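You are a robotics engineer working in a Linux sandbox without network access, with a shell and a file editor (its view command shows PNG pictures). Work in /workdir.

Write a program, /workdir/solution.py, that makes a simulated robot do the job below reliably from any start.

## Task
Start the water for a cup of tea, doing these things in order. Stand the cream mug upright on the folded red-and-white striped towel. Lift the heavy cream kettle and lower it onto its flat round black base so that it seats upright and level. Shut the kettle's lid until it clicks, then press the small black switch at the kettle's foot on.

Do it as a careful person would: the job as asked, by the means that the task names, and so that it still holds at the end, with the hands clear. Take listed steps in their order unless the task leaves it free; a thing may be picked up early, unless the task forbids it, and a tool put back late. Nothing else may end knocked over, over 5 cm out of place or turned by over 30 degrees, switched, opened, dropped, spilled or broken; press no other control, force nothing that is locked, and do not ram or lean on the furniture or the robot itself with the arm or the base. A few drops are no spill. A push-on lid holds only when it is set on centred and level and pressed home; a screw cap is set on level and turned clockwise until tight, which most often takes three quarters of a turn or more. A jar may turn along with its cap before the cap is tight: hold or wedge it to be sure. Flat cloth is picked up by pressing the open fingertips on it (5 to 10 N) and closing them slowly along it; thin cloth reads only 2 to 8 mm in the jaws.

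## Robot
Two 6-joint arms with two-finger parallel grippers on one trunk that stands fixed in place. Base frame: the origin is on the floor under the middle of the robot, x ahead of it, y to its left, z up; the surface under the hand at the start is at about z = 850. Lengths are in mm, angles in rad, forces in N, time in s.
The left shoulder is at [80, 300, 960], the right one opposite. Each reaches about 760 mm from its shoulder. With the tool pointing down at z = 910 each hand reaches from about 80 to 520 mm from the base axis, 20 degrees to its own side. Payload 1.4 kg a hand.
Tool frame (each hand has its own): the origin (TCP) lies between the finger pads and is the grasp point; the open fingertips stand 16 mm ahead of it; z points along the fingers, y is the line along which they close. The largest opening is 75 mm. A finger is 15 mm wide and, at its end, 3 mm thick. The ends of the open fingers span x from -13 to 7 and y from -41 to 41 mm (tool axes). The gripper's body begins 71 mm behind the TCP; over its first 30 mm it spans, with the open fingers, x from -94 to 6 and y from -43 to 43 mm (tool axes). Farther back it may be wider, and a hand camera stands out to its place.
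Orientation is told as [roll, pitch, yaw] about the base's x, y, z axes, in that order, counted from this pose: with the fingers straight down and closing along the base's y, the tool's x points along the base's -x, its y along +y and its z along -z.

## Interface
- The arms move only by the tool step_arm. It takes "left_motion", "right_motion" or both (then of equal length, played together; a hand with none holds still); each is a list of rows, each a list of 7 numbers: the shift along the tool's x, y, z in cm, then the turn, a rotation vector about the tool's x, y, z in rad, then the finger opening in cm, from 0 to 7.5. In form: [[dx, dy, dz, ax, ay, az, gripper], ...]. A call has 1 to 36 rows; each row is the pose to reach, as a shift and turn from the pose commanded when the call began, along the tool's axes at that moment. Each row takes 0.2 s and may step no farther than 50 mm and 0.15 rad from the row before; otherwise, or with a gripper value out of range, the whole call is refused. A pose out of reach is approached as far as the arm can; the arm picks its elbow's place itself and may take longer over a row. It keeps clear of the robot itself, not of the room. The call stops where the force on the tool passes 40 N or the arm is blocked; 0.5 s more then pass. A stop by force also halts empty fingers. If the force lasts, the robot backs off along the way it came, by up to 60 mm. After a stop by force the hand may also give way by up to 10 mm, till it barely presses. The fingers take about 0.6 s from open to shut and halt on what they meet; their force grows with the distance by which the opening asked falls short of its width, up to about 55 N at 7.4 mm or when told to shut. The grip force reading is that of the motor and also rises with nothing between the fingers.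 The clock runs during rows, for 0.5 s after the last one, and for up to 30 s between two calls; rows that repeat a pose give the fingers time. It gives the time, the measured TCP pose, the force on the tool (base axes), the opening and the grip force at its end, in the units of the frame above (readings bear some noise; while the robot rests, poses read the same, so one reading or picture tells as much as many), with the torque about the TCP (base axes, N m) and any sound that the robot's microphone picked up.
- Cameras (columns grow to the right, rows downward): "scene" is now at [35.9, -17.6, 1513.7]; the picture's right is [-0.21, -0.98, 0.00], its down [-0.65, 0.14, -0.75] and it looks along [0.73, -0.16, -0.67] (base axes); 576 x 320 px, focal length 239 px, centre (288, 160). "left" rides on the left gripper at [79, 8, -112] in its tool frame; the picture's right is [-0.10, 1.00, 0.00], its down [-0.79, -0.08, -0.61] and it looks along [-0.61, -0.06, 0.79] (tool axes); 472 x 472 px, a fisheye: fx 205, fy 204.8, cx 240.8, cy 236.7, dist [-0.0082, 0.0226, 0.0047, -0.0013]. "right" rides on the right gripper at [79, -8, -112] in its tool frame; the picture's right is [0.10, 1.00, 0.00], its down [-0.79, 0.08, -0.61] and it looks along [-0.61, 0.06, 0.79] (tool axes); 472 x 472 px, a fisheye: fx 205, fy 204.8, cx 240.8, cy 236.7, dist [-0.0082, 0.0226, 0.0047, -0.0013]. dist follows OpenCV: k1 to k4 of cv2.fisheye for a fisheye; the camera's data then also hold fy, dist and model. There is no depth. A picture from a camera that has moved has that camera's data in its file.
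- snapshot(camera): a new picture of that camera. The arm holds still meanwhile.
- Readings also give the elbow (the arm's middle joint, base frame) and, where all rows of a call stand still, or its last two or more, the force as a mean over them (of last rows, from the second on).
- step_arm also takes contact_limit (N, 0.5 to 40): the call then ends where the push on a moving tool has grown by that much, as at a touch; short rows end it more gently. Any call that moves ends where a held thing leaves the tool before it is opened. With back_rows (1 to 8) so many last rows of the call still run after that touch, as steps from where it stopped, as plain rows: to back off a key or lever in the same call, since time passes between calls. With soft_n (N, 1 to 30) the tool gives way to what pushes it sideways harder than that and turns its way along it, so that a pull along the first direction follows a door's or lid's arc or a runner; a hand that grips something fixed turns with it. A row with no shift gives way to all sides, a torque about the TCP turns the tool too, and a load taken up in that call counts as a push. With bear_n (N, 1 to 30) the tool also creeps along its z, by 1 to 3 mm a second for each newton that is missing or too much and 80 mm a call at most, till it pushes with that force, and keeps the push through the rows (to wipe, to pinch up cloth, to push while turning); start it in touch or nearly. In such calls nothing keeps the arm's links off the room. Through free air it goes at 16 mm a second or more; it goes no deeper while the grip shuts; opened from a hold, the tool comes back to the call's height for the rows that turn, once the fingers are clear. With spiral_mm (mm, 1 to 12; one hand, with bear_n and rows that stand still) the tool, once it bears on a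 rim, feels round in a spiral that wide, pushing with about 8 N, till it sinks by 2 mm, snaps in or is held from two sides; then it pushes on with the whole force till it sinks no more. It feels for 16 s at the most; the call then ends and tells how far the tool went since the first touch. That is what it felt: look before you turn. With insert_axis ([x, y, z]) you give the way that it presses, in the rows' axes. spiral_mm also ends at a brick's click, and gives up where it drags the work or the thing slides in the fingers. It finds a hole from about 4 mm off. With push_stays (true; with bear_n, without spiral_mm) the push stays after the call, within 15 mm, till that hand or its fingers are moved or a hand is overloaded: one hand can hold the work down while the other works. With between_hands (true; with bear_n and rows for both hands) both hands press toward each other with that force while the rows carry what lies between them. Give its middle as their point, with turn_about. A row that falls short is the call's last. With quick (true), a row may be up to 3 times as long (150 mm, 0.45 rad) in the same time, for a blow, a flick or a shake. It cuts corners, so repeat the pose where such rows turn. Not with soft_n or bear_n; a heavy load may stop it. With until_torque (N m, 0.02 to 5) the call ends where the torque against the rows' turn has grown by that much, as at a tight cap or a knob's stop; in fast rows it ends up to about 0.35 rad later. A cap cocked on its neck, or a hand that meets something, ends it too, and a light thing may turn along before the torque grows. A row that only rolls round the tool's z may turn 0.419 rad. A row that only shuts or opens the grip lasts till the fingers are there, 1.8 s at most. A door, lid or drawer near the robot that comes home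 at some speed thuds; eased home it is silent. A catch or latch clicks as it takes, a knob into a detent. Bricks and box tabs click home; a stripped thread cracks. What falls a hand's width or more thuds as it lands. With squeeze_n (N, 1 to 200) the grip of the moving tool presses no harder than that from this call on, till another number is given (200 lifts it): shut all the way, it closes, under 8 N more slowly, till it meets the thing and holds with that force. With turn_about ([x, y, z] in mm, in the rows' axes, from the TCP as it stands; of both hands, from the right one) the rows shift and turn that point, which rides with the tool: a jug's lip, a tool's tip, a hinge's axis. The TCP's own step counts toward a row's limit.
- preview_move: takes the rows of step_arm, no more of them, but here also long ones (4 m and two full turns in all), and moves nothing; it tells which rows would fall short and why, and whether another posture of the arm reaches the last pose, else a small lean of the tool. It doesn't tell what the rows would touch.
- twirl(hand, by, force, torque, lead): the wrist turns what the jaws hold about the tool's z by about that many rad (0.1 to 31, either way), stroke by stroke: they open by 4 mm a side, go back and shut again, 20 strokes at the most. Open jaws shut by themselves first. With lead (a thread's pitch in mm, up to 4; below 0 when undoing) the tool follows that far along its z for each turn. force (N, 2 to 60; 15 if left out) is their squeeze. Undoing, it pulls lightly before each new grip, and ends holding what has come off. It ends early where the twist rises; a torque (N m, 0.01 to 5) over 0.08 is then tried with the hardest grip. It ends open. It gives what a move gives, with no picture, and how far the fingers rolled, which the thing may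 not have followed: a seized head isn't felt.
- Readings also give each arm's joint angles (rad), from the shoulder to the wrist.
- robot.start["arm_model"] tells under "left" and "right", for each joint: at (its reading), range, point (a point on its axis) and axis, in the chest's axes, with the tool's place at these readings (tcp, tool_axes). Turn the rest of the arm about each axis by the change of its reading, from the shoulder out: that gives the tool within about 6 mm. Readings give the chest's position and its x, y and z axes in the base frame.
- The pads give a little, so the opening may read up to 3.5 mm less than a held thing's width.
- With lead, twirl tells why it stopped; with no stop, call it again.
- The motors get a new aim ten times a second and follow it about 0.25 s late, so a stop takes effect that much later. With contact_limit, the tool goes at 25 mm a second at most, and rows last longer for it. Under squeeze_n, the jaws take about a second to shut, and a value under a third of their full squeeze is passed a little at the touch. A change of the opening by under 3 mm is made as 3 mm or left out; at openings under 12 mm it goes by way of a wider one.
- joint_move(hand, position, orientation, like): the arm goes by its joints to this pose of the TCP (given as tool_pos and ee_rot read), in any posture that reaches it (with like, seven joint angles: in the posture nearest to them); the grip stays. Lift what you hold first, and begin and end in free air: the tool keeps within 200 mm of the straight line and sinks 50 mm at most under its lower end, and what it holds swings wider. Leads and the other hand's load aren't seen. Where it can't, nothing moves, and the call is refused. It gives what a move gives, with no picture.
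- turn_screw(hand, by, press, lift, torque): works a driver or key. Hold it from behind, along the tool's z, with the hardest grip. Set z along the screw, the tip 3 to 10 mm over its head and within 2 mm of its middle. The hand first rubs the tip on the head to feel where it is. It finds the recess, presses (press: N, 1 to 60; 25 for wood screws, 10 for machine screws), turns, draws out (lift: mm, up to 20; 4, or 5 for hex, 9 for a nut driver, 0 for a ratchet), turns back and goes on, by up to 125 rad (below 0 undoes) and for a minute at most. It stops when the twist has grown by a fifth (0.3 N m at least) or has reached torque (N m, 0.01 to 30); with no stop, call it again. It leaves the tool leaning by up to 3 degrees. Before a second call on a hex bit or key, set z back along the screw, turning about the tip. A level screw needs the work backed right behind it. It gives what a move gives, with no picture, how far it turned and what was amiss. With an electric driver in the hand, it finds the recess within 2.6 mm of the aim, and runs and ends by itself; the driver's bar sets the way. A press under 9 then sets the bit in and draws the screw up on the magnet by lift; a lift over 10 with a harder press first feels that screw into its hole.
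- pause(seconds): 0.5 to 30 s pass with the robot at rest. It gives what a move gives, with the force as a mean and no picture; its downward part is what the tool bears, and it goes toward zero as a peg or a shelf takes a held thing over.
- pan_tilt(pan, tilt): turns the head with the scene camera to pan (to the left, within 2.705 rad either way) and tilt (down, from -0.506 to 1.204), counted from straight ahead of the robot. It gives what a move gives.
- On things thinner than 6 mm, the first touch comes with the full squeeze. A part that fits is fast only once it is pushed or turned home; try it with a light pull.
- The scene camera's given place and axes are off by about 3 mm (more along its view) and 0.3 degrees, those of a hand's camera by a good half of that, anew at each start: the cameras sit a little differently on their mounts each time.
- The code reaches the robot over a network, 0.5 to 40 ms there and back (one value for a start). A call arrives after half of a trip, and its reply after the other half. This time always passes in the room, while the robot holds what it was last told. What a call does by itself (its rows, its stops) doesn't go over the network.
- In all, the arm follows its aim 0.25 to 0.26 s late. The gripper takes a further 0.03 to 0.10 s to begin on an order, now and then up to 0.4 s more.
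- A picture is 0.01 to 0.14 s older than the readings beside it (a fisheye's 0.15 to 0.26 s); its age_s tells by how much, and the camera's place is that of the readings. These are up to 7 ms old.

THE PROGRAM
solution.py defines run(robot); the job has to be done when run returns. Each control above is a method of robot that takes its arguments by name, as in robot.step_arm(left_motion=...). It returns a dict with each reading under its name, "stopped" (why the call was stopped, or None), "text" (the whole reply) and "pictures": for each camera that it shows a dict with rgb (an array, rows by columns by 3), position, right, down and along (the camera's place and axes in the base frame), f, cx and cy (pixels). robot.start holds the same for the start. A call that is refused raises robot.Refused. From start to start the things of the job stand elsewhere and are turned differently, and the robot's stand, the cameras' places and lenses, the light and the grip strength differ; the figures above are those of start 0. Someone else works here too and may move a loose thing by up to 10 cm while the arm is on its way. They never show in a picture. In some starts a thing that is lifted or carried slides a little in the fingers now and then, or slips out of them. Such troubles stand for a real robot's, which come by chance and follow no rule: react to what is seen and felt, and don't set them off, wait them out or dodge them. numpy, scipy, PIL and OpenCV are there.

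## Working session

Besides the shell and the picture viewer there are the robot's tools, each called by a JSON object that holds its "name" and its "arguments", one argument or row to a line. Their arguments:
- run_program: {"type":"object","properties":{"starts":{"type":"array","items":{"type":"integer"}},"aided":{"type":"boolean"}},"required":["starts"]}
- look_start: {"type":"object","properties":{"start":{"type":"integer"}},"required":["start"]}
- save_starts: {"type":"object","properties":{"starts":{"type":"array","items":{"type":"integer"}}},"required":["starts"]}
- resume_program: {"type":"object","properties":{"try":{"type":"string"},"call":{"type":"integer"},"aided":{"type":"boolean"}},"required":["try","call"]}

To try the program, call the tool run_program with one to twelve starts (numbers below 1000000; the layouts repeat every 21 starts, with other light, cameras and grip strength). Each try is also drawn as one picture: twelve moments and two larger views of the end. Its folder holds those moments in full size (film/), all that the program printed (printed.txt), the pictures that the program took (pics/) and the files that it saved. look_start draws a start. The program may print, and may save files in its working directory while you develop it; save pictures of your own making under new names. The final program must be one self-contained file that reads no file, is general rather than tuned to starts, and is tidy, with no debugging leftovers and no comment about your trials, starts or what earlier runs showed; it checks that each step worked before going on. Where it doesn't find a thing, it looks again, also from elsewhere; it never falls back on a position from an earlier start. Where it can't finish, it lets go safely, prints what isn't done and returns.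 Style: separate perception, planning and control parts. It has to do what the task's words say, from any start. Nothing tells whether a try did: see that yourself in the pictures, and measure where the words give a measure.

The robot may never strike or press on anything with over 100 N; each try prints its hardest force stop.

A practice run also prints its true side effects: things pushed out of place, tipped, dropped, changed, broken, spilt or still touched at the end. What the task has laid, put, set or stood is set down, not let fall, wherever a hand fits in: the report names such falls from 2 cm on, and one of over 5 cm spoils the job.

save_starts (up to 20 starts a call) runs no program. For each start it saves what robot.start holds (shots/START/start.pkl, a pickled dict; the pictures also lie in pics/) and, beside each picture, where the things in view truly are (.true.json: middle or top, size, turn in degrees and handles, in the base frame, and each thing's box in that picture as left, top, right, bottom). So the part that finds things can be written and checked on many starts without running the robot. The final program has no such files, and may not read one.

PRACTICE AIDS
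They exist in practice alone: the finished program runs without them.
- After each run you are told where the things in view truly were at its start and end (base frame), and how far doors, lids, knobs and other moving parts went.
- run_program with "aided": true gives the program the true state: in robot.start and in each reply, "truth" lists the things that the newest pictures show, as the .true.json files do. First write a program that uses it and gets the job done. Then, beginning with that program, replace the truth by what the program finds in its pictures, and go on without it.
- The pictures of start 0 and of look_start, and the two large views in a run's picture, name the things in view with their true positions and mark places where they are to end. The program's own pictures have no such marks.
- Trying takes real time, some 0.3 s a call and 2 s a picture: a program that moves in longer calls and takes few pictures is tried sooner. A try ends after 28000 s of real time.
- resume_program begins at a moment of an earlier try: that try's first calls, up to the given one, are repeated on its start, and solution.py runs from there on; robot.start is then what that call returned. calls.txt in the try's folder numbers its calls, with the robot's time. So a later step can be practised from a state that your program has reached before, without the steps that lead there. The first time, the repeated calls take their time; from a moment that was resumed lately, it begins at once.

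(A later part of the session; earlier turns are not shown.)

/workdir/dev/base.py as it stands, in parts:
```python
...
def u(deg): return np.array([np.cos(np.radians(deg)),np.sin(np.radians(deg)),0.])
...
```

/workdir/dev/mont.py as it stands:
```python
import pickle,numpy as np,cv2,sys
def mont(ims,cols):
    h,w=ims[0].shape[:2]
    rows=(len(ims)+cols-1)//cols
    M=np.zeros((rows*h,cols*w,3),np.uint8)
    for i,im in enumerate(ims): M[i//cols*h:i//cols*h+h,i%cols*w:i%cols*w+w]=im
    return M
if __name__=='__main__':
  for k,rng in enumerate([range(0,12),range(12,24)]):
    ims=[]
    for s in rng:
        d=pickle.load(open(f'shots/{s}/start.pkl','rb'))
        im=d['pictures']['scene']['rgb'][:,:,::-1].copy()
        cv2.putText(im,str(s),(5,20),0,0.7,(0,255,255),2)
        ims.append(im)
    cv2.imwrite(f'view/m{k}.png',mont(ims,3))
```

View /workdir/view/v.png

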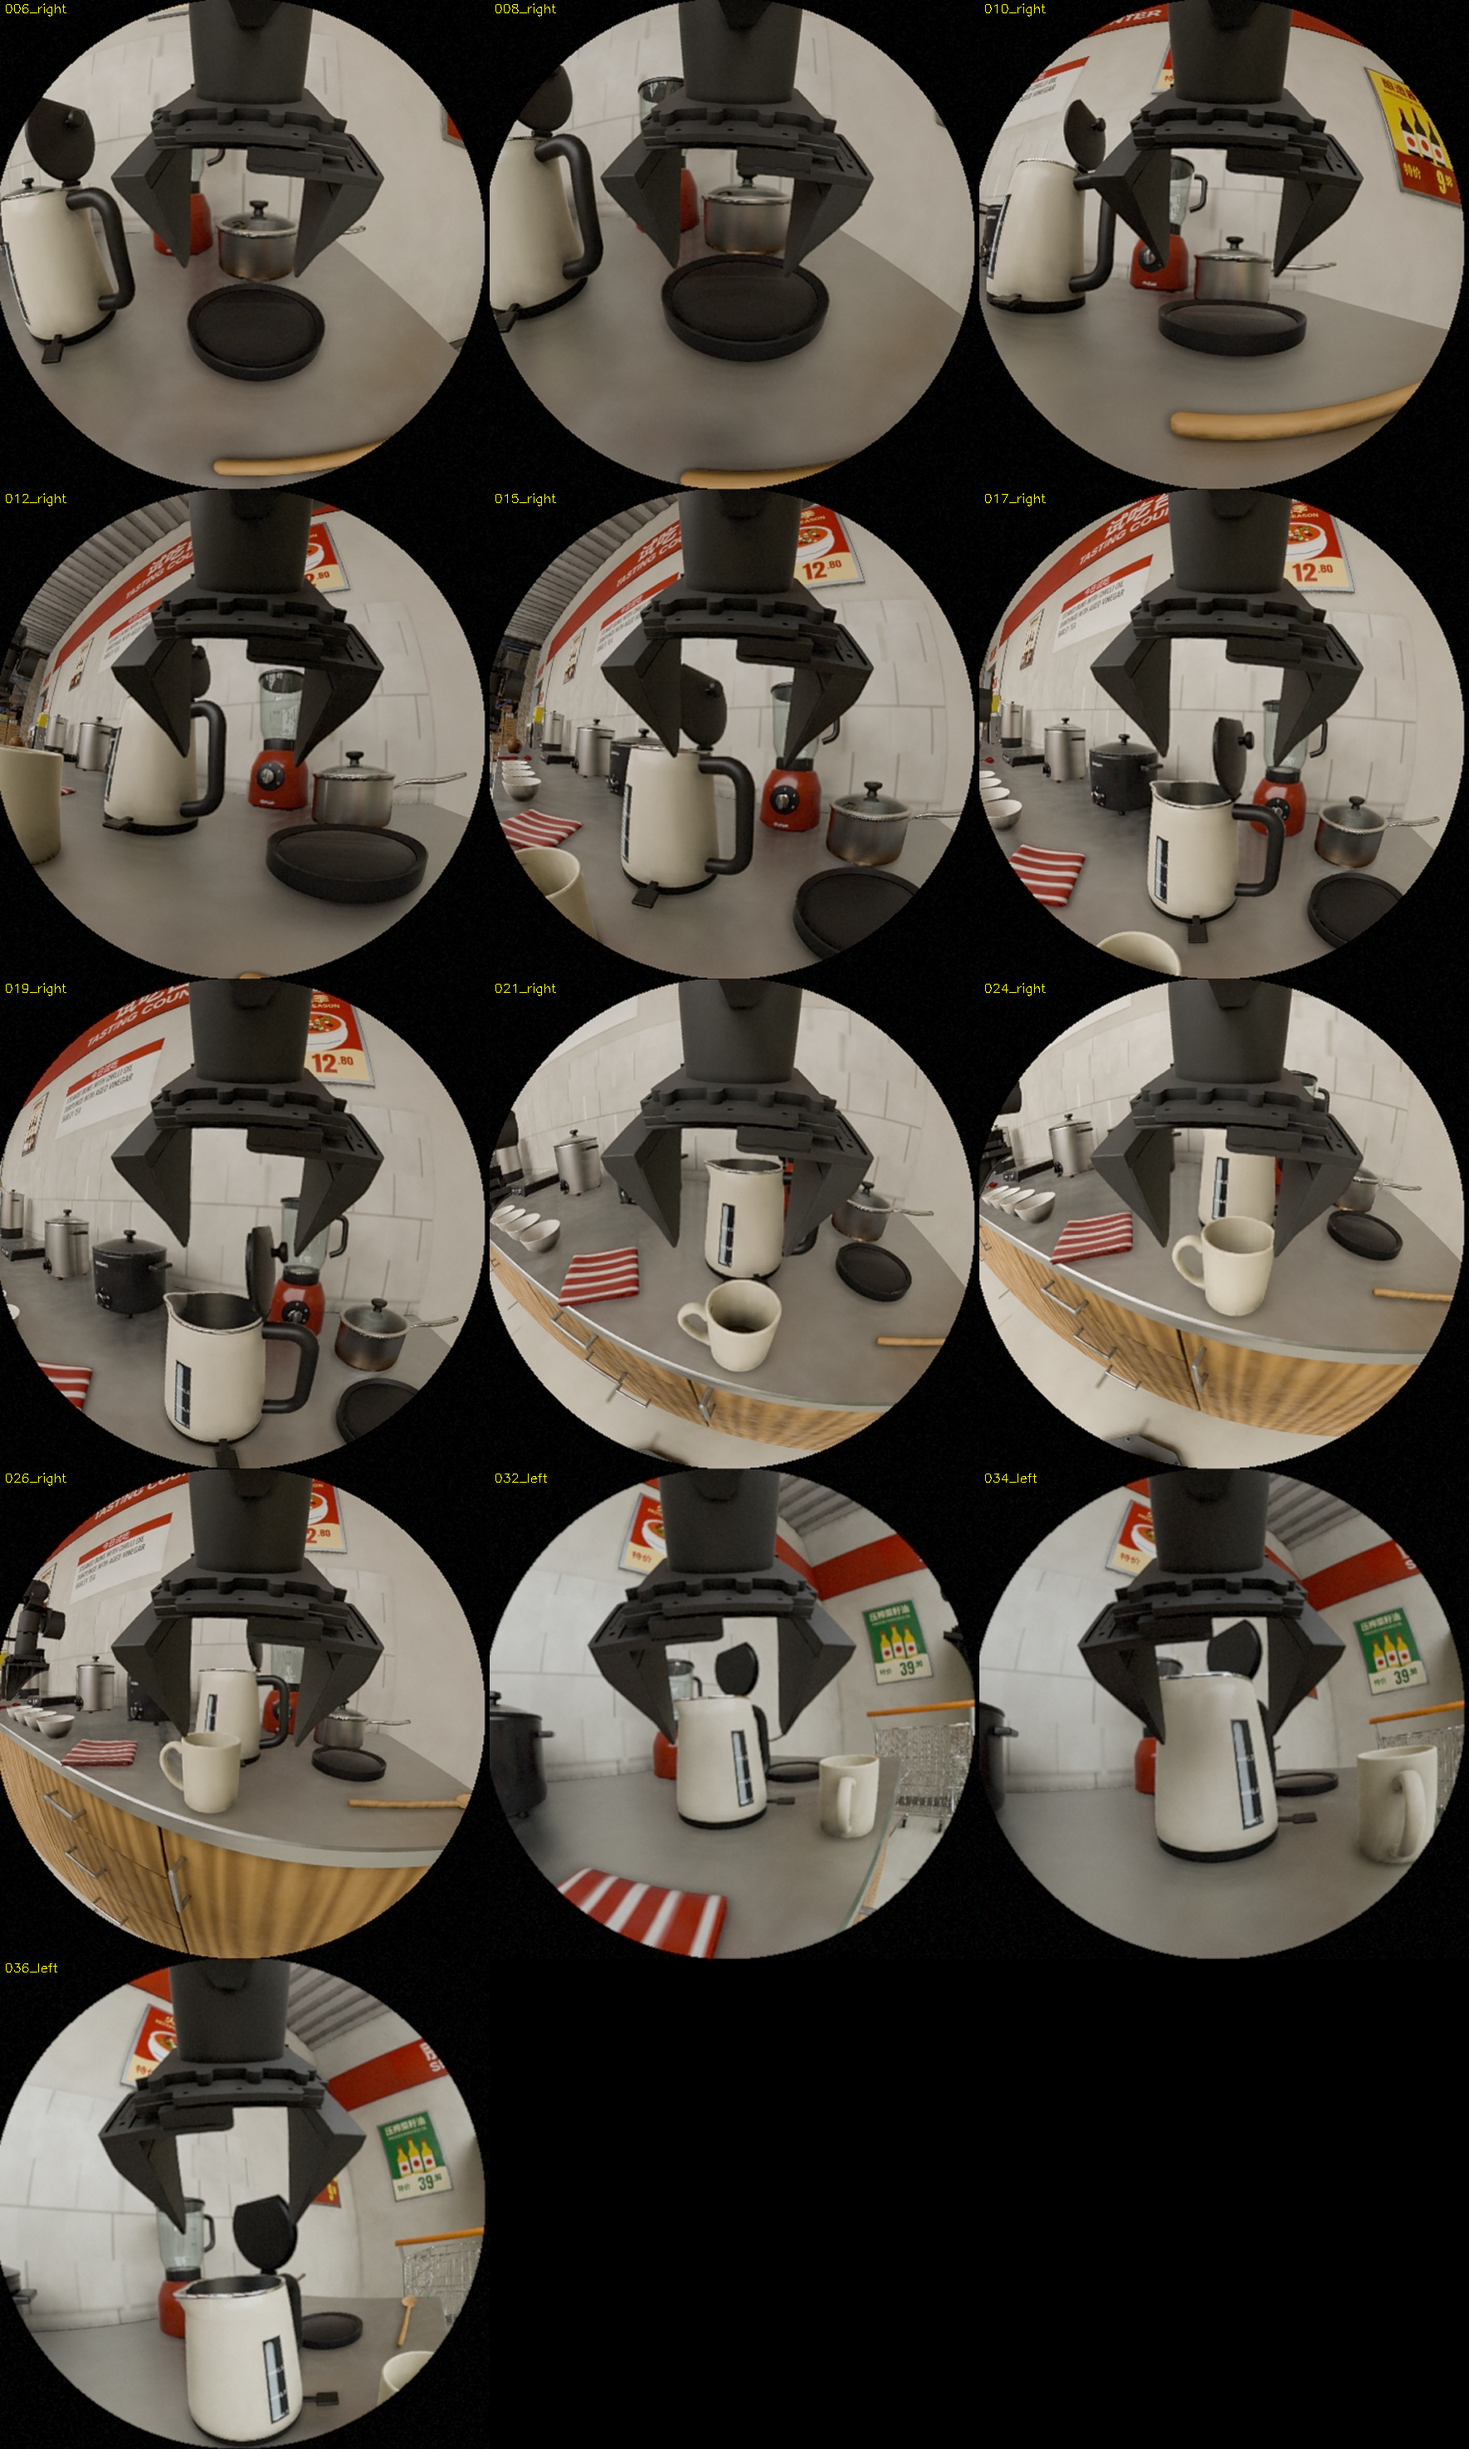

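```bash
cd /workdir; cat > dev/rect.py <<'E'
# rectified (pinhole) crop of a picture around a world point, upright
import sys,json,cv2,numpy as np
sys.path.insert(0,'dev')
from mont import mont
def proj(c,P):
    R=np.array([c['right'],c['down'],c['along']]);X=(P-np.array(c['position']))@R.T
    if 'dist' in c:
        r=np.hypot(X[...,0],X[...,1]);th=np.arctan2(r,X[...,2]);k=c['dist'];t2=th*th
        s=th*(1+t2*(k[0]+t2*(k[1]+t2*(k[2]+t2*k[3]))))/np.maximum(r,1e-9)
        return np.stack([c['cx']+c['f']*X[...,0]*s,c['cy']+c['fy']*X[...,1]*s],-1)
    return np.stack([c['cx']+c['f']*X[...,0]/X[...,2],c['cy']+c['f']*X[...,1]/X[...,2]],-1)
def rect(f,P,half,N=600):
    c=json.load(open(f[:-4]+'.json'));im=cv2.imread(f)
    a=np.array(P,float)-c['position'];a/=np.linalg.norm(a);r=np.cross(a,[0,0,1.]);r/=np.linalg.norm(r);d=np.cross(a,r)
    g=np.linspace(-half,half,N);W=np.array(P)+g[None,:,None]*r+g[:,None,None]*d
    m=proj(c,W).astype(np.float32)
    o=cv2.remap(im,m[...,0],m[...,1],cv2.INTER_CUBIC)
    return (255*(o/255.)**0.6).astype(np.uint8)
if __name__=='__main__':
    K=[666,-105,990]
    ims=[rect('runs/004_start0/pics/007_right.png',K,190),rect('runs/005_start0/pics/008_right.png',[712,-389,865],130),rect('runs/005_start0/pics/024_right.png',[468,-165,900],100),rect('runs/005_start0/pics/019_right.png',K,190)]
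    cv2.imwrite('view/v.png',mont(ims,2))
E
python3 dev/rect.py
```

```text
(no output)
```

View /workdir/view/v.png

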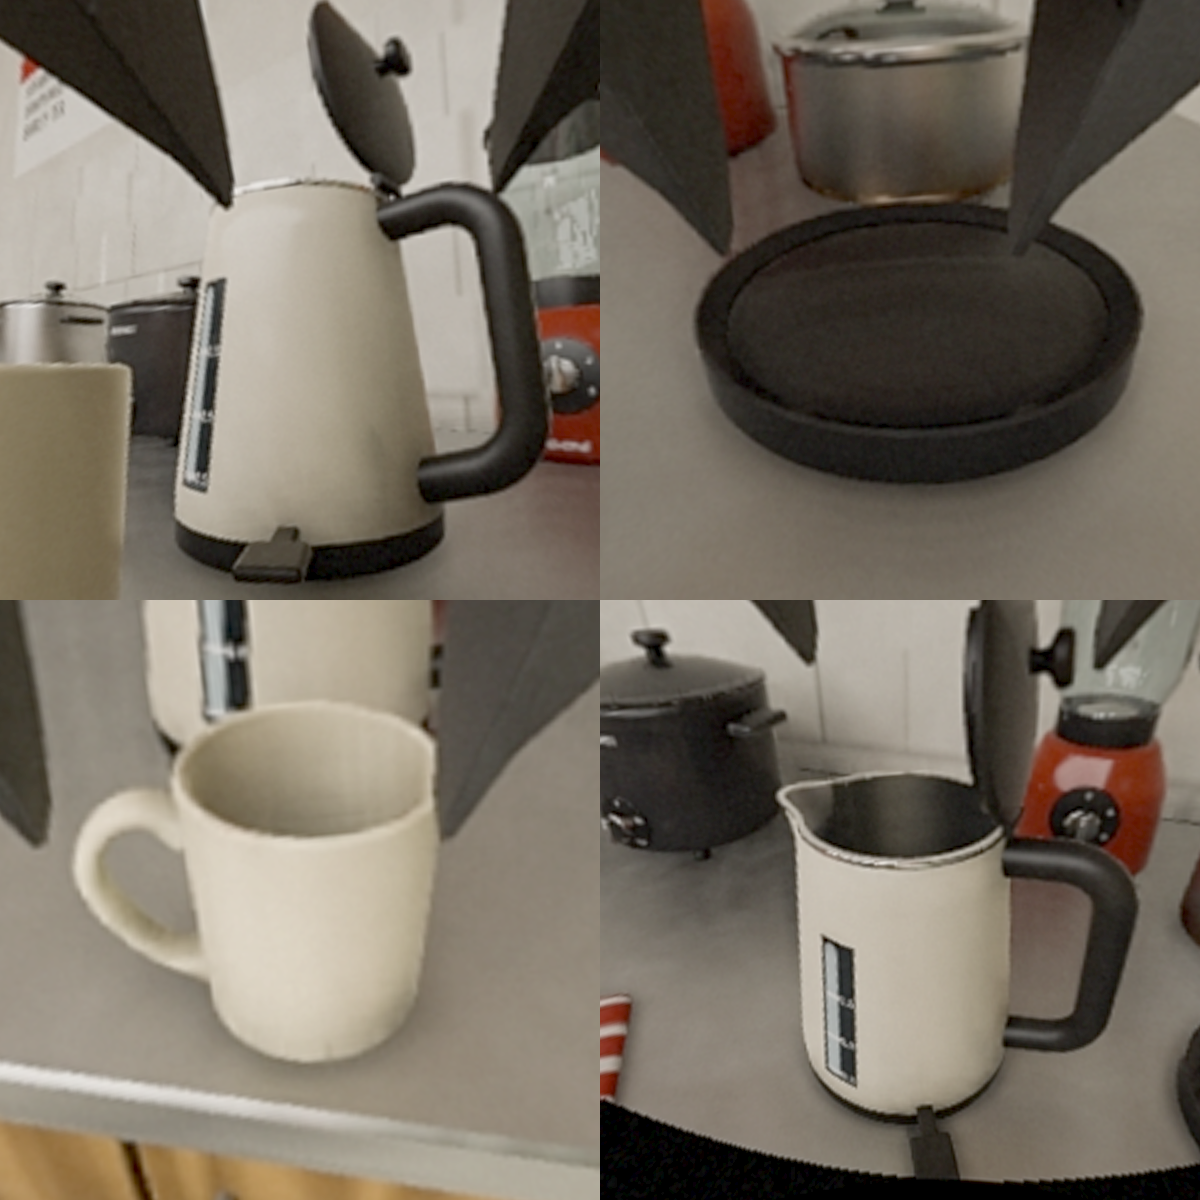

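```bash
cd /workdir; cat > dev/fit0.py <<'E'
import sys,json,cv2,numpy as np,glob
sys.path.insert(0,'dev')
from mont import mont
from scipy.spatial.transform import Rotation as Rot
from scipy.ndimage import map_coordinates
from scipy.optimize import least_squares
class Cam:
    def __init__(s,f):
        c=json.load(open(f[:-4]+'.json'));s.c=c;s.f=f
        s.im=cv2.imread(f)[:,:,::-1].astype(np.float32)
        s.R=Rot.from_matrix(np.array([c['right'],c['down'],c['along']]).T).as_matrix();s.p=np.array(c['position'])
        g=s.im[...,1];s.g=cv2.GaussianBlur(g+0.8*(g-s.im[...,2]),(0,0),0.6)
        s.pivot=s.p+s.R@np.array([0,-6.,137]) if 'dist' in c else s.p
    def pose(s,x):
        D=Rot.from_rotvec(x[:3]/200).as_matrix()
        return D@s.R,s.pivot+D@(s.p-s.pivot)+x[3:6]
    def proj(s,P,x):
        R,p=s.pose(x);X=(P-p)@R;c=s.c
        if 'dist' in c:
            r=np.hypot(X[...,0],X[...,1]);th=np.arctan2(r,X[...,2]);k=c['dist'];t2=th*th
            m=th*(1+t2*(k[0]+t2*(k[1]+t2*(k[2]+t2*k[3]))))/np.maximum(r,1e-9)
            return np.stack([c['cx']+c['f']*X[...,0]*m,c['cy']+c['fy']*X[...,1]*m],-1)
        return np.stack([c['cx']+c['f']*X[...,0]/X[...,2],c['cy']+c['f']*X[...,1]/X[...,2]],-1)
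def cyl(r,a,z): return np.stack(np.broadcast_arrays(r*np.cos(a),r*np.sin(a),z),-1)
def unit(v): return v/np.maximum(np.linalg.norm(v,axis=-1,keepdims=True),1e-9)
def sil(prof,e,n):
    prof=np.array(prof,float);z=np.linspace(prof[0,1]+2,prof[-1,1]-2,n);r=np.interp(z,prof[:,1],prof[:,0]);dr=(np.interp(z+2,prof[:,1],prof[:,0])-np.interp(z-2,prof[:,1],prof[:,0]))/4
    h=np.arccos(np.clip((r-dr*(z-e[2]))/np.hypot(e[0],e[1]),-1,1));a0=np.arctan2(e[1],e[0]);o=[]
    for sg in(1,-1):
        a=a0+sg*h;o.append((cyl(r,a,z),cyl(dr,a,1.),cyl(1.,a,0.)))
    return [np.concatenate(v) for v in zip(*o)]
def arc(r,z,e,lo,hi,n,out):
    a=np.arctan2(e[1],e[0])+np.radians(np.linspace(lo,hi,n));return cyl(r,a,z),cyl(1.,a+np.pi/2,0.),cyl(out[0],a,out[1])
def tube(C,rad,e):
    T=unit(np.gradient(C,axis=0));v=unit(e-C);n=unit(np.cross(T,v))
    rr=np.array(rad)
    off=n*rr*rr/np.linalg.norm(n*rr,axis=1,keepdims=True) if rr.ndim else n*rr
    return np.r_[C+off,C-off],np.r_[T,T],np.r_[n,-n]
def seg(a,b,n,out):
    a,b=np.array(a,float),np.array(b,float);t=(np.arange(n)+.5)[:,None]/n
    return a+t*(b-a),np.tile(unit(b-a),(n,1)),np.tile(out,(n,1)).astype(float)
def handle(p):
    a=np.radians(np.linspace(0,90,5));R=p['hR']
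    top=np.c_[np.linspace(72,p['hx']-R-6,4),np.zeros(4)];top[:,1]=p['hz1']+p['hs1']*(top[:,0]-p['hx']+R)
    c1=np.c_[p['hx']-R+R*np.sin(a),p['hz1']-R+R*np.cos(a)]
    z=np.linspace(p['hz1']-R-8,p['hz0']+p['hR0']+8,10);v=np.c_[p['hx']+(p['hx0']-p['hx'])*np.linspace(0.08,0.92,10),z]
    R=p['hR0'];c0=np.c_[p['hx0']-R+R*np.cos(a),p['hz0']+R-R*np.sin(a)]
    bot=np.c_[np.linspace(p['hx0']-R-6,84,3),np.full(3,p['hz0'])]
    q=np.r_[top,c1,v,c0,bot];return np.c_[q[:,0],np.zeros(len(q)),q[:,1]]
def kprof(p): return [(p['r0'],p['zf']),(p['r1'],30),(p['r2'],70),(p['r3'],120),(p['r4'],165),(p['r5'],188)]
def kettle(p,e):
    pr=np.array(kprof(p));rz=lambda z:np.interp(z,pr[:,1],pr[:,0])
    E=[(*sil(pr,e,20),1),(*arc(p['r0'],p['zf'],e,-62,62,24,(0,-1.)),1),(*arc(p['rf'],0.,e,-62,62,24,(0,-1.)),-1),
       (*tube(handle(p),[p['ha'],p['hb'],p['ha']],e),-1)]
    if e[2]>230: E.append((*arc(p['ri'],196.,e,-60,60,14,(1.,0)),-1))
    z=np.linspace(p['w0']+6,p['w1']-6,8);wa=np.radians(p['wa']);vis=np.cos(wa-np.arctan2(e[1],e[0]))>0.6
    if vis:
        for sg in(1,-1):
            a=wa+sg*p['ww']/rz(z);E.append((cyl(rz(z)+1,a,z),np.tile([0,0,1.],(8,1)),cyl(1.,a+sg*np.pi/2,0.),-1))
        for zz,sg in((p['w0'],-1.),(p['w1'],1.)):
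            a=wa+np.array([-.06,.06]);E.append((cyl(rz(zz)+1,a,zz),cyl(1.,a+np.pi/2,0.),np.tile([0,0,sg],(2,1)),-1))
    # lid
    la=np.radians(82);d=np.array([-np.cos(la),0,np.sin(la)]);nn=np.array([np.sin(la),0,np.cos(la)]);y=np.array([0,1.,0])
    a=np.radians(np.r_[np.linspace(40,150,9),-np.linspace(40,150,9)]);o=np.cos(a)[:,None]*d+np.sin(a)[:,None]*y
    c=np.array([62,0,199.])+p['lc']*d+p['ln']*nn;P=c+p['lr']*o;vv=unit(e-P);P=P+p['lt']*np.sign(-(vv@nn)*np.sum(vv*o,1))[:,None]*nn
    if abs(unit(e-c)@nn)>0.4: E.append((P,np.cross(nn,o),o,-1));E.append((*seg(c+p['lf']*d-20*y,c+p['lf']*d+20*y,4,d),-1))
    # switch
    sa=np.radians(-60);u=np.array([np.cos(sa),np.sin(sa),0]);v=np.array([-u[1],u[0],0]);Z=np.array([0,0,1.])
    def zed(o,q): return (p['sz0'] if o@(e-q)*np.sign(e[2]-22)>0 else p['sz1'])*Z
    for sg in(1,-1):
        q=112*u+sg*p['sw']*v;E.append((*seg(102*u+sg*p['sw']*v+zed(sg*v,q),121*u+sg*p['sw']*v+zed(sg*v,q),3,sg*v),-1))
    q=p['sr']*u;E.append((*seg(q-10*v+zed(u,q),q+10*v+zed(u,q),3,u),-1))
    return E
def base(p,e):
    h=np.degrees(np.arccos(89.5/np.hypot(*e[:2])))
    return [(*arc(p['br0'],0.,e,-h+6,h-6,30,(1.,-1.)),-1),(*arc(p['br1'],23.,e,h+6,354-h,30,(1.,1.)),-1),(*sil([(p['br0'],0),(p['br1'],23)],e,3),-1)]
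def mprof(p): return [(p['m0'],p['mz']),(p['m1'],20),(p['m2'],55),(p['m3'],93)]
def mhandle(p):
    a=np.radians(np.linspace(-100,100,15));x=p['mx']+p['ma']*np.cos(a);z=p['mc']+p['mb']*np.sin(a)+p['ms']*(x-p['mx']);k=x>-1e9
    return np.c_[x,np.zeros(15),z][2:-2]
def mug(p,e):
    E=[(*sil(mprof(p),e,10),1),(*arc(p['mr'],p['mzb'],e,-65,65,14,(1.,-1.)),1),(*tube(mhandle(p),[p['mt'],p['mu'],p['mt']],e),1)]
    if e[2]>110:E.append((*arc(p['m4'],94.5,e,105,255,14,(1.,1.)),1))
    return E
P0=dict(r0=77,zf=15,r1=78,r2=74.5,r3=69,r4=64,r5=60,rf=77,ri=57,hx=129,hx0=129,hz1=178,hs1=0,hz0=36,hR=24,hR0=20,ha=11,hb=11,w0=35,w1=135,wa=-125,ww=12,lc=62,ln=2,lr=60,lt=2,lf=50,sz0=18,sz1=26,sw=13,sr=124,
 br0=89.5,br1=89.5,m0=35,mz=8,m1=37,m2=38,m3=39,m4=39,mr=34,mzb=3,mx=42,ma=30,mc=50,mb=28,ms=0.2,mt=4.5,mu=6)
def solid(name,p,X):
    r=np.hypot(X[...,0],X[...,1]);z=X[...,2]
    if name=='kettle':
        pr=np.array(kprof(p));m=(r<np.interp(z,pr[:,1],pr[:,0])-1.5)&(z>1)&(z<192)
        H=handle(p);m|=(np.linalg.norm(X[...,None,:]-H,axis=-1).min(-1)<8);return m
    if name=='mug': return (r<36.5)&(z>6)&(z<92)
    return (r<87)&(z<16)&(z>1)
GEN=dict(kettle=kettle,base=base,mug=mug)
def Tz(x,y,yaw): return Rot.from_euler('z',yaw,degrees=True).as_matrix(),np.array([x,y,850.])
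def outl(cam,x,p,objs):
    _,eye=cam.pose(x);A=[]
    for n,(R,t) in objs.items():
        for k,(P,T,O,sg) in enumerate(GEN[n](p,R.T@(eye-t))): A.append((P@R.T+t,T@R.T,O@R.T,np.full(len(P),sg)))
    return [np.concatenate(v) for v in zip(*A)]
def gmask(cam):
    m=np.ones(cam.g.shape,np.uint8)
    if 'dist' not in cam.c: return m
    m[:]=0;cv2.circle(m,(240,237),228,1,-1)
    poly=np.array([(178,0),(180,80),(140,115),(103,175),(178,266),(190,262),(191,152),(235,152),(235,172),(285,178),(279,272),(293,272),(378,175),(340,115),(305,90),(310,0)])
    if 'left' in cam.f: poly=poly*[-1,1]+[462,0]
    cv2.fillPoly(m,[(471-poly).astype(np.int32)],0)
    return m
def visible(cam,x,p,objs,P):
    _,eye=cam.pose(x);d=eye-P;L=np.linalg.norm(d,axis=1);d/=L[:,None]
    X=P[:,None]+d[:,None]*np.minimum(np.arange(6,400,7)[None,:,None],L[:,None,None]);v=np.ones(len(P),bool)
    for n,(R,t) in objs.items(): v&=~solid(n,p,(X-t)@R).any(1)
    uv=cam.proj(P,x);m=gmask(cam);v&=map_coordinates(m,uv[:,::-1].T,order=0)>0
    return v
def normals(cam,x,P,T,O):
    uv=cam.proj(P,x);t=unit(cam.proj(P+.5*T,x)-uv);n=t[:,::-1]*[1,-1];return uv,n*np.sign(np.sum(n*(cam.proj(P+.5*O,x)-uv),1))[:,None]
def search(cam,uv,n,sg,L):
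    o=np.arange(-L-1,L+1.01,.25);q=uv[:,None]+o[None,:,None]*n[:,None];g=map_coordinates(cam.g,[q[...,1],q[...,0]],order=1,mode='nearest')
    d=(g[:,:-8]-g[:,8:])*sg[:,None];o=o[4:-4];sc=d/(g[:,:-8]+g[:,8:]+30)
    pk=np.zeros_like(d,bool);pk[:,1:-1]=(d[:,1:-1]>=d[:,:-2])&(d[:,1:-1]>d[:,2:])
    sc=np.where(pk,np.minimum(sc,.25)*np.exp(-.5*(o/L)**2),-1);k=sc.argmax(1);i=np.arange(len(k))
    return o[k],sc[i,k]>0.035
def coarse(cam,p,objs):
    x=np.zeros(6);P,T,O,sg=outl(cam,x,p,objs);v=visible(cam,x,p,objs,P);P,T,O,sg=P[v],T[v],O[v],sg[v]
    uv,n=normals(cam,x,P,T,O);g=cv2.GaussianBlur(np.log(cam.g.clip(0)+25),(0,0),1.5);gy,gx=np.gradient(g);m=gmask(cam);gx*=m;gy*=m;best=(-1e9,)
    J=np.stack([cam.proj(P,np.eye(6)[i])-uv for i in range(3)],-1);G=np.stack(np.meshgrid(*[np.arange(-24,25,2.)]*3),-1).reshape(-1,3)
    q=np.rint(uv[None]+np.einsum('nij,gj->gni',J,G)).astype(int).clip(0,471)
    s=np.clip(-(gx[q[...,1],q[...,0]]*n[:,0]+gy[q[...,1],q[...,0]]*n[:,1])*sg,-.02,.12).sum(1);x[:3]=G[s.argmax()];return x
def draw(cam,x,p,objs,sc=2):
    P,T,O,sg=outl(cam,x,p,objs);v=visible(cam,x,p,objs,P);uv=cam.proj(P,x)[v]
    im=cv2.resize((255*(cam.im[:,:,::-1]/255)**.7).astype(np.uint8),None,fx=sc,fy=sc,interpolation=cv2.INTER_CUBIC)
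    for q in uv: cv2.circle(im,tuple(np.rint((q+.5)*sc-.5).astype(int)),1,(0,255,0),-1)
    return im[::-1,::-1] if 'dist' in cam.c else im
if __name__=='__main__':
    fs=sorted(glob.glob('runs/004_start0/pics/0[01][1-9]_right.png'))+[f for f in sorted(glob.glob('runs/005_start0/pics/*t.png')) if '000_' not in f]
    cams=[Cam(f) for f in fs];p=dict(P0)
    def mk(o): return dict(kettle=Tz(666.3+o[0],-104.6+o[1],-85.3+o[2]),base=Tz(712,-389,0),mug=Tz(468.2+o[3],-169.3+o[4],106+o[5]))
    oo=np.zeros(6);objs=mk(oo);X=np.array([coarse(c,p,objs) for c in cams]);keys=list(p);p0=np.array([P0[k] for k in keys],float);pv=p0.copy()
    sig=np.array([0.1 if k in('hs1','ms') else 6 for k in keys])
    for it,L in enumerate([7,6,5,4,4,3,3,2,2]):
        rowsA=[];rowsb=[];free=it>=2;nP=len(keys)+6
        for ci,(c,x) in enumerate(zip(cams,X)):
            P,T,O,sg=outl(c,x,p,objs);v=visible(c,x,p,objs,P);uv,n=normals(c,x,P,T,O);o,ok=search(c,uv,n,sg,L);ok&=v
            J=np.zeros((len(P),nP+6*len(cams)))
            for i in range(6):J[:,nP+6*ci+i]=np.sum((c.proj(P,x+.1*np.eye(6)[i])-uv)*n,1)/.1
            if free:
                for i,k in enumerate(keys):
                    q=dict(p);q[k]+=.01;P2=outl(c,x,q,objs)[0]
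                    if len(P2)==len(P):J[:,i]=np.sum((c.proj(P2,x)-uv)*n,1)/.01
                for i in range(6):
                    P2=outl(c,x,p,mk(oo+.01*np.eye(6)[i]))[0]
                    if len(P2)==len(P):J[:,len(keys)+i]=np.sum((c.proj(P2,x)-uv)*n,1)/.01
            rowsA.append(J[ok].clip(-200,200));rowsb.append(o[ok])
        A=np.concatenate(rowsA);b=np.concatenate(rowsb);W=np.r_[1/sig,np.full(6,1/.4),np.full(6*len(cams),1/15)];cur=np.r_[pv-p0,oo,X.ravel()];dx=np.zeros(len(W))
        for _ in range(8):
            w=1/(1+((b-A@dx)/(L/4))**2)/.7**2;dx=np.linalg.solve(A.T@(A*w[:,None])+np.diag(W**2),A.T@(w*b)-W**2*cur)
        pv+=dx[:len(keys)];oo+=dx[len(keys):nP];X+=dx[nP:].reshape(-1,6);p=dict(zip(keys,pv));objs=mk(oo)
        print(it,len(b),np.median(abs(b-A@dx)))
    print({k:round(float(v),1) if k not in('hs1','ms') else round(float(v),2) for k,v in p.items()},oo.round(1))
    for c,x,bb in zip(cams,X,rowsb):print(c.f[-14:],np.degrees(x[:3]/200).round(1),x[3:].round(1),len(bb),np.median(abs(bb)).round(2))
    import pickle;pickle.dump(p,open('dev/shape.pkl','wb'))
    cv2.imwrite('view/v.png',mont([draw(cams[i],X[i],p,objs)[330:900,60:884] for i in(1,3,9,11,12,16)],2))
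E
time python3 dev/fit0.py
```

```text
0 3274 0.6888954193413894
1 3297 0.6250749486979919
2 3248 0.29401481167711935
3 3293 0.2683861565219977
4 3327 0.2647917053984278
5 3289 0.25413259518287945
6 3251 0.2558301708251691
7 3170 0.24811266895756262
8 3170 0.2523184517496367
{'r0': 78.2, 'zf': 14.9, 'r1': 77.9, 'r2': 73.8, 'r3': 68.4, 'r4': 63.7, 'r5': 60.4, 'rf': 77.3, 'ri': 56.4, 'hx': 122.5, 'hx0': 127.8, 'hz1': 178.9, 'hs1': 0.08, 'hz0': 38.2, 'hR': 29.6, 'hR0': 16.8, 'ha': 11.2, 'hb': 10.4, 'w0': 61.7, 'w1': 155.6, 'wa': -110.6, 'ww': 1.9, 'lc': 59.5, 'ln': -0.8, 'lr': 57.4, 'lt': 1.4, 'lf': 43.7, 'sz0': 18.2, 'sz1': 22.3, 'sw': 12.5, 'sr': 125.5, 'br0': 88.5, 'br1': 88.3, 'm0': 38.2, 'mz': 7.9, 'm1': 38.7, 'm2': 39.6, 'm3': 40.2, 'm4': 38.7, 'mr': 37.6, 'mzb': 2.0, 'mx': 41.9, 'ma': 30.1, 'mc': 48.3, 'mb': 32.3, 'ms': 0.24, 'mt': 4.0, 'mu': 6.2} [ 0.1  0.3 -0.1 -0.1  0.2  1. ]
/005_right.png [0.1 1.4 1.4] [ 0.2  0.2 -2.3] 144 0.25
/007_right.png [0.6 0.9 2.6] [ 1.1 -6.4 -2.5] 140 0.25
/009_right.png [-0.5  1.7 -0.1] [ -3.1   0.2 -10.9] 58 0.25
/011_right.png [ 1.7 -0.1  1. ] [1.2 3.6 7.9] 147 0.25
/006_right.png [2.4 2.9 2.4] [ -2.    7.7 -18.7] 200 0.25
/008_right.png [2.2 0.9 1.9] [ 2.3  1.4 -2.1] 156 0.25
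/010_right.png [1.3 1.4 2.4] [ 8.5  1.1 -6.4] 180 0.25
/012_right.png [1.5 0.8 1.1] [ 2.4 -1.3 -5.8] 185 0.25
/015_right.png [1.3 1.4 1.8] [  1.6  -4.2 -12. ] 174 0.25
/017_right.png [0.9 1.8 2.2] [  0.3  -6.1 -12. ] 203 0.25
/019_right.png [0.5 0.6 1.5] [-1.5 -2.8 -4.3] 181 0.25
/021_right.png [1.1 1.8 1.4] [ 1.9 -3.5 -4.1] 224 0.25
/024_right.png [0.8 2.3 1.4] [ 0.3 -4.3 -4. ] 163 0.25
/026_right.png [0.8 2.  1.8] [ 1.4  2.2 -7.9] 201 0.25
s/030_left.png [-0.3  3.6  1. ] [  0.5   4.4 -11.4] 168 0.25
s/032_left.png [1.1 3.5 0.4] [  1.9  12.3 -17.1] 247 0.25
s/034_left.png [ 1.2  3.4 -0.1] [ -2.3   6.7 -18. ] 203 0.25
s/036_left.png [ 0.7  2.5 -0. ] [  4.6   1.5 -17.4] 196 0.25
real	0m29.568s
user	0m29.188s
sys	0m1.305s
```

View /workdir/view/v.png

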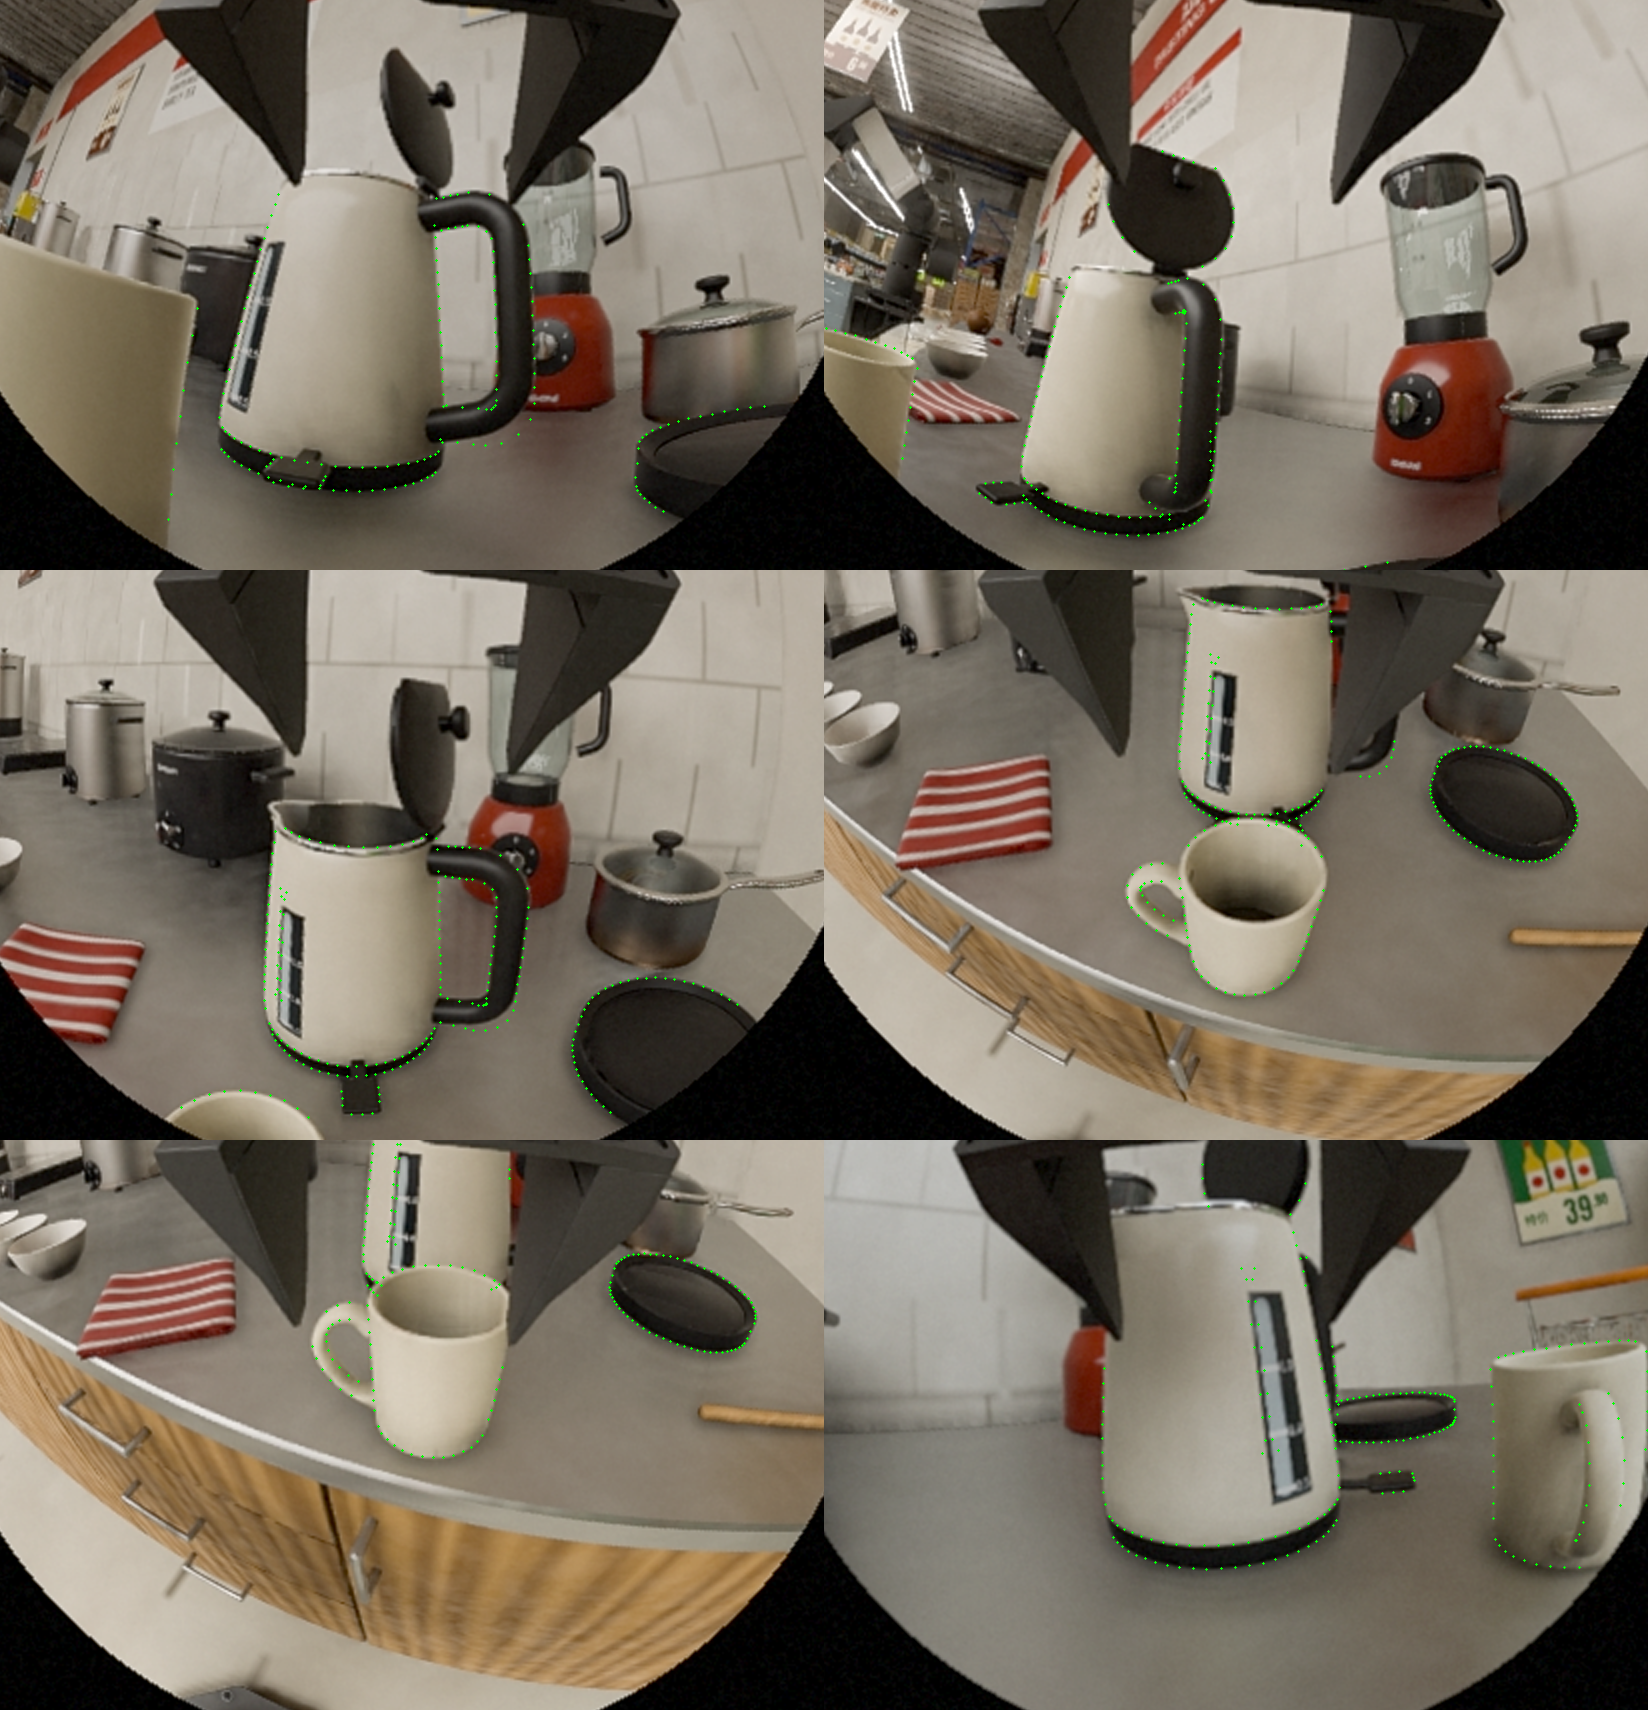

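```bash
cd /workdir; sed -i 's/w0=35,w1=135,wa=-125,ww=12/w0=38,w1=140,wa=-105,ww=11/; s/hx=129,hx0=129,hz1=178,hs1=0,hz0=36,hR=24,hR0=20/hx=123,hx0=128,hz1=179,hs1=0.05,hz0=45,hR=28,hR0=24/' dev/fit0.py
sed -i "s|^    import pickle;pickle.dump(p,open('dev/shape.pkl','wb'))|    import pickle;pickle.dump((p,X,fs,objs),open('dev/shape.pkl','wb'))|" dev/fit0.py; python3 dev/fit0.py | sed -n 9,10p
cat > dev/ortho.py <<'E'
from fit0 import *
import pickle
p,X,fs,objs=pickle.load(open('dev/shape.pkl','rb'))
def ortho(i,name,x0,x1,z0,z1,s,extra=None):
    c=Cam(fs[i]);R,t=objs[name];gx=np.arange(x0,x1,1/s);gz=np.arange(z1,z0,-1/s)
    W=np.stack(np.broadcast_arrays(gx[None],0.,gz[:,None]),-1)@R.T+t;m=c.proj(W,X[i]).astype(np.float32)
    o=(255*(cv2.remap(c.im,m[...,0],m[...,1],cv2.INTER_CUBIC).clip(0,255)/255)**.6).astype(np.uint8)[:,:,::-1].copy()
    for x in range(x0,x1,10):
        for z in range(z0,z1,10): cv2.circle(o,(int((x-x0)*s),int((z1-z)*s)),2 if x%50==0 and z%50==0 else 1,(255,0,0) if x%50 or z%50 else (0,0,255),-1)
    for q in extra: cv2.circle(o,(int((q[0]-x0)*s),int((z1-q[2])*s)),2,(0,255,0),-1)
    return np.pad(o,((0,800-o.shape[0]),(0,0),(0,0)))
cv2.imwrite('view/v.png',np.hstack([ortho(9,'kettle',0,150,0,320,2.5,handle(p)),ortho(2,'kettle',0,150,0,320,2.5,handle(p)),np.vstack([ortho(13,'mug',0,90,0,100,4,mhandle(p))[:400],ortho(12,'mug',0,90,0,100,4,mhandle(p))[:400]])]))
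E
PYTHONPATH=dev python3 dev/ortho.py
```

```text
8 3348 0.25030871147611666
{'r0': 78.2, 'zf': 15.0, 'r1': 77.9, 'r2': 73.8, 'r3': 68.5, 'r4': 63.7, 'r5': 60.4, 'rf': 77.2, 'ri': 56.5, 'hx': 122.4, 'hx0': 127.0, 'hz1': 179.1, 'hs1': 0.09, 'hz0': 37.3, 'hR': 29.1, 'hR0': 38.3, 'ha': 11.2, 'hb': 10.5, 'w0': 34.1, 'w1': 143.9, 'wa': -102.2, 'ww': 12.2, 'lc': 59.6, 'ln': -0.7, 'lr': 57.6, 'lt': 1.3, 'lf': 43.6, 'sz0': 18.3, 'sz1': 22.1, 'sw': 12.6, 'sr': 125.6, 'br0': 88.5, 'br1': 88.3, 'm0': 38.0, 'mz': 8.0, 'm1': 38.7, 'm2': 39.5, 'm3': 40.2, 'm4': 38.6, 'mr': 37.6, 'mzb': 2.1, 'mx': 42.1, 'ma': 30.7, 'mc': 48.6, 'mb': 32.9, 'ms': 0.22, 'mt': 3.0, 'mu': 6.1} [ 0.1  0.4 -0.1 -0.2  0.2  0.9]Traceback (most recent call last):
  File "/workdir/dev/ortho.py", line 1, in <module>
    from fit0 import *
  File "/workdir/dev/fit0.py", line 1, in <module>
    import sys,json,cv2,numpy as np,glob
ModuleNotFoundError: No module named 'cv2'
```

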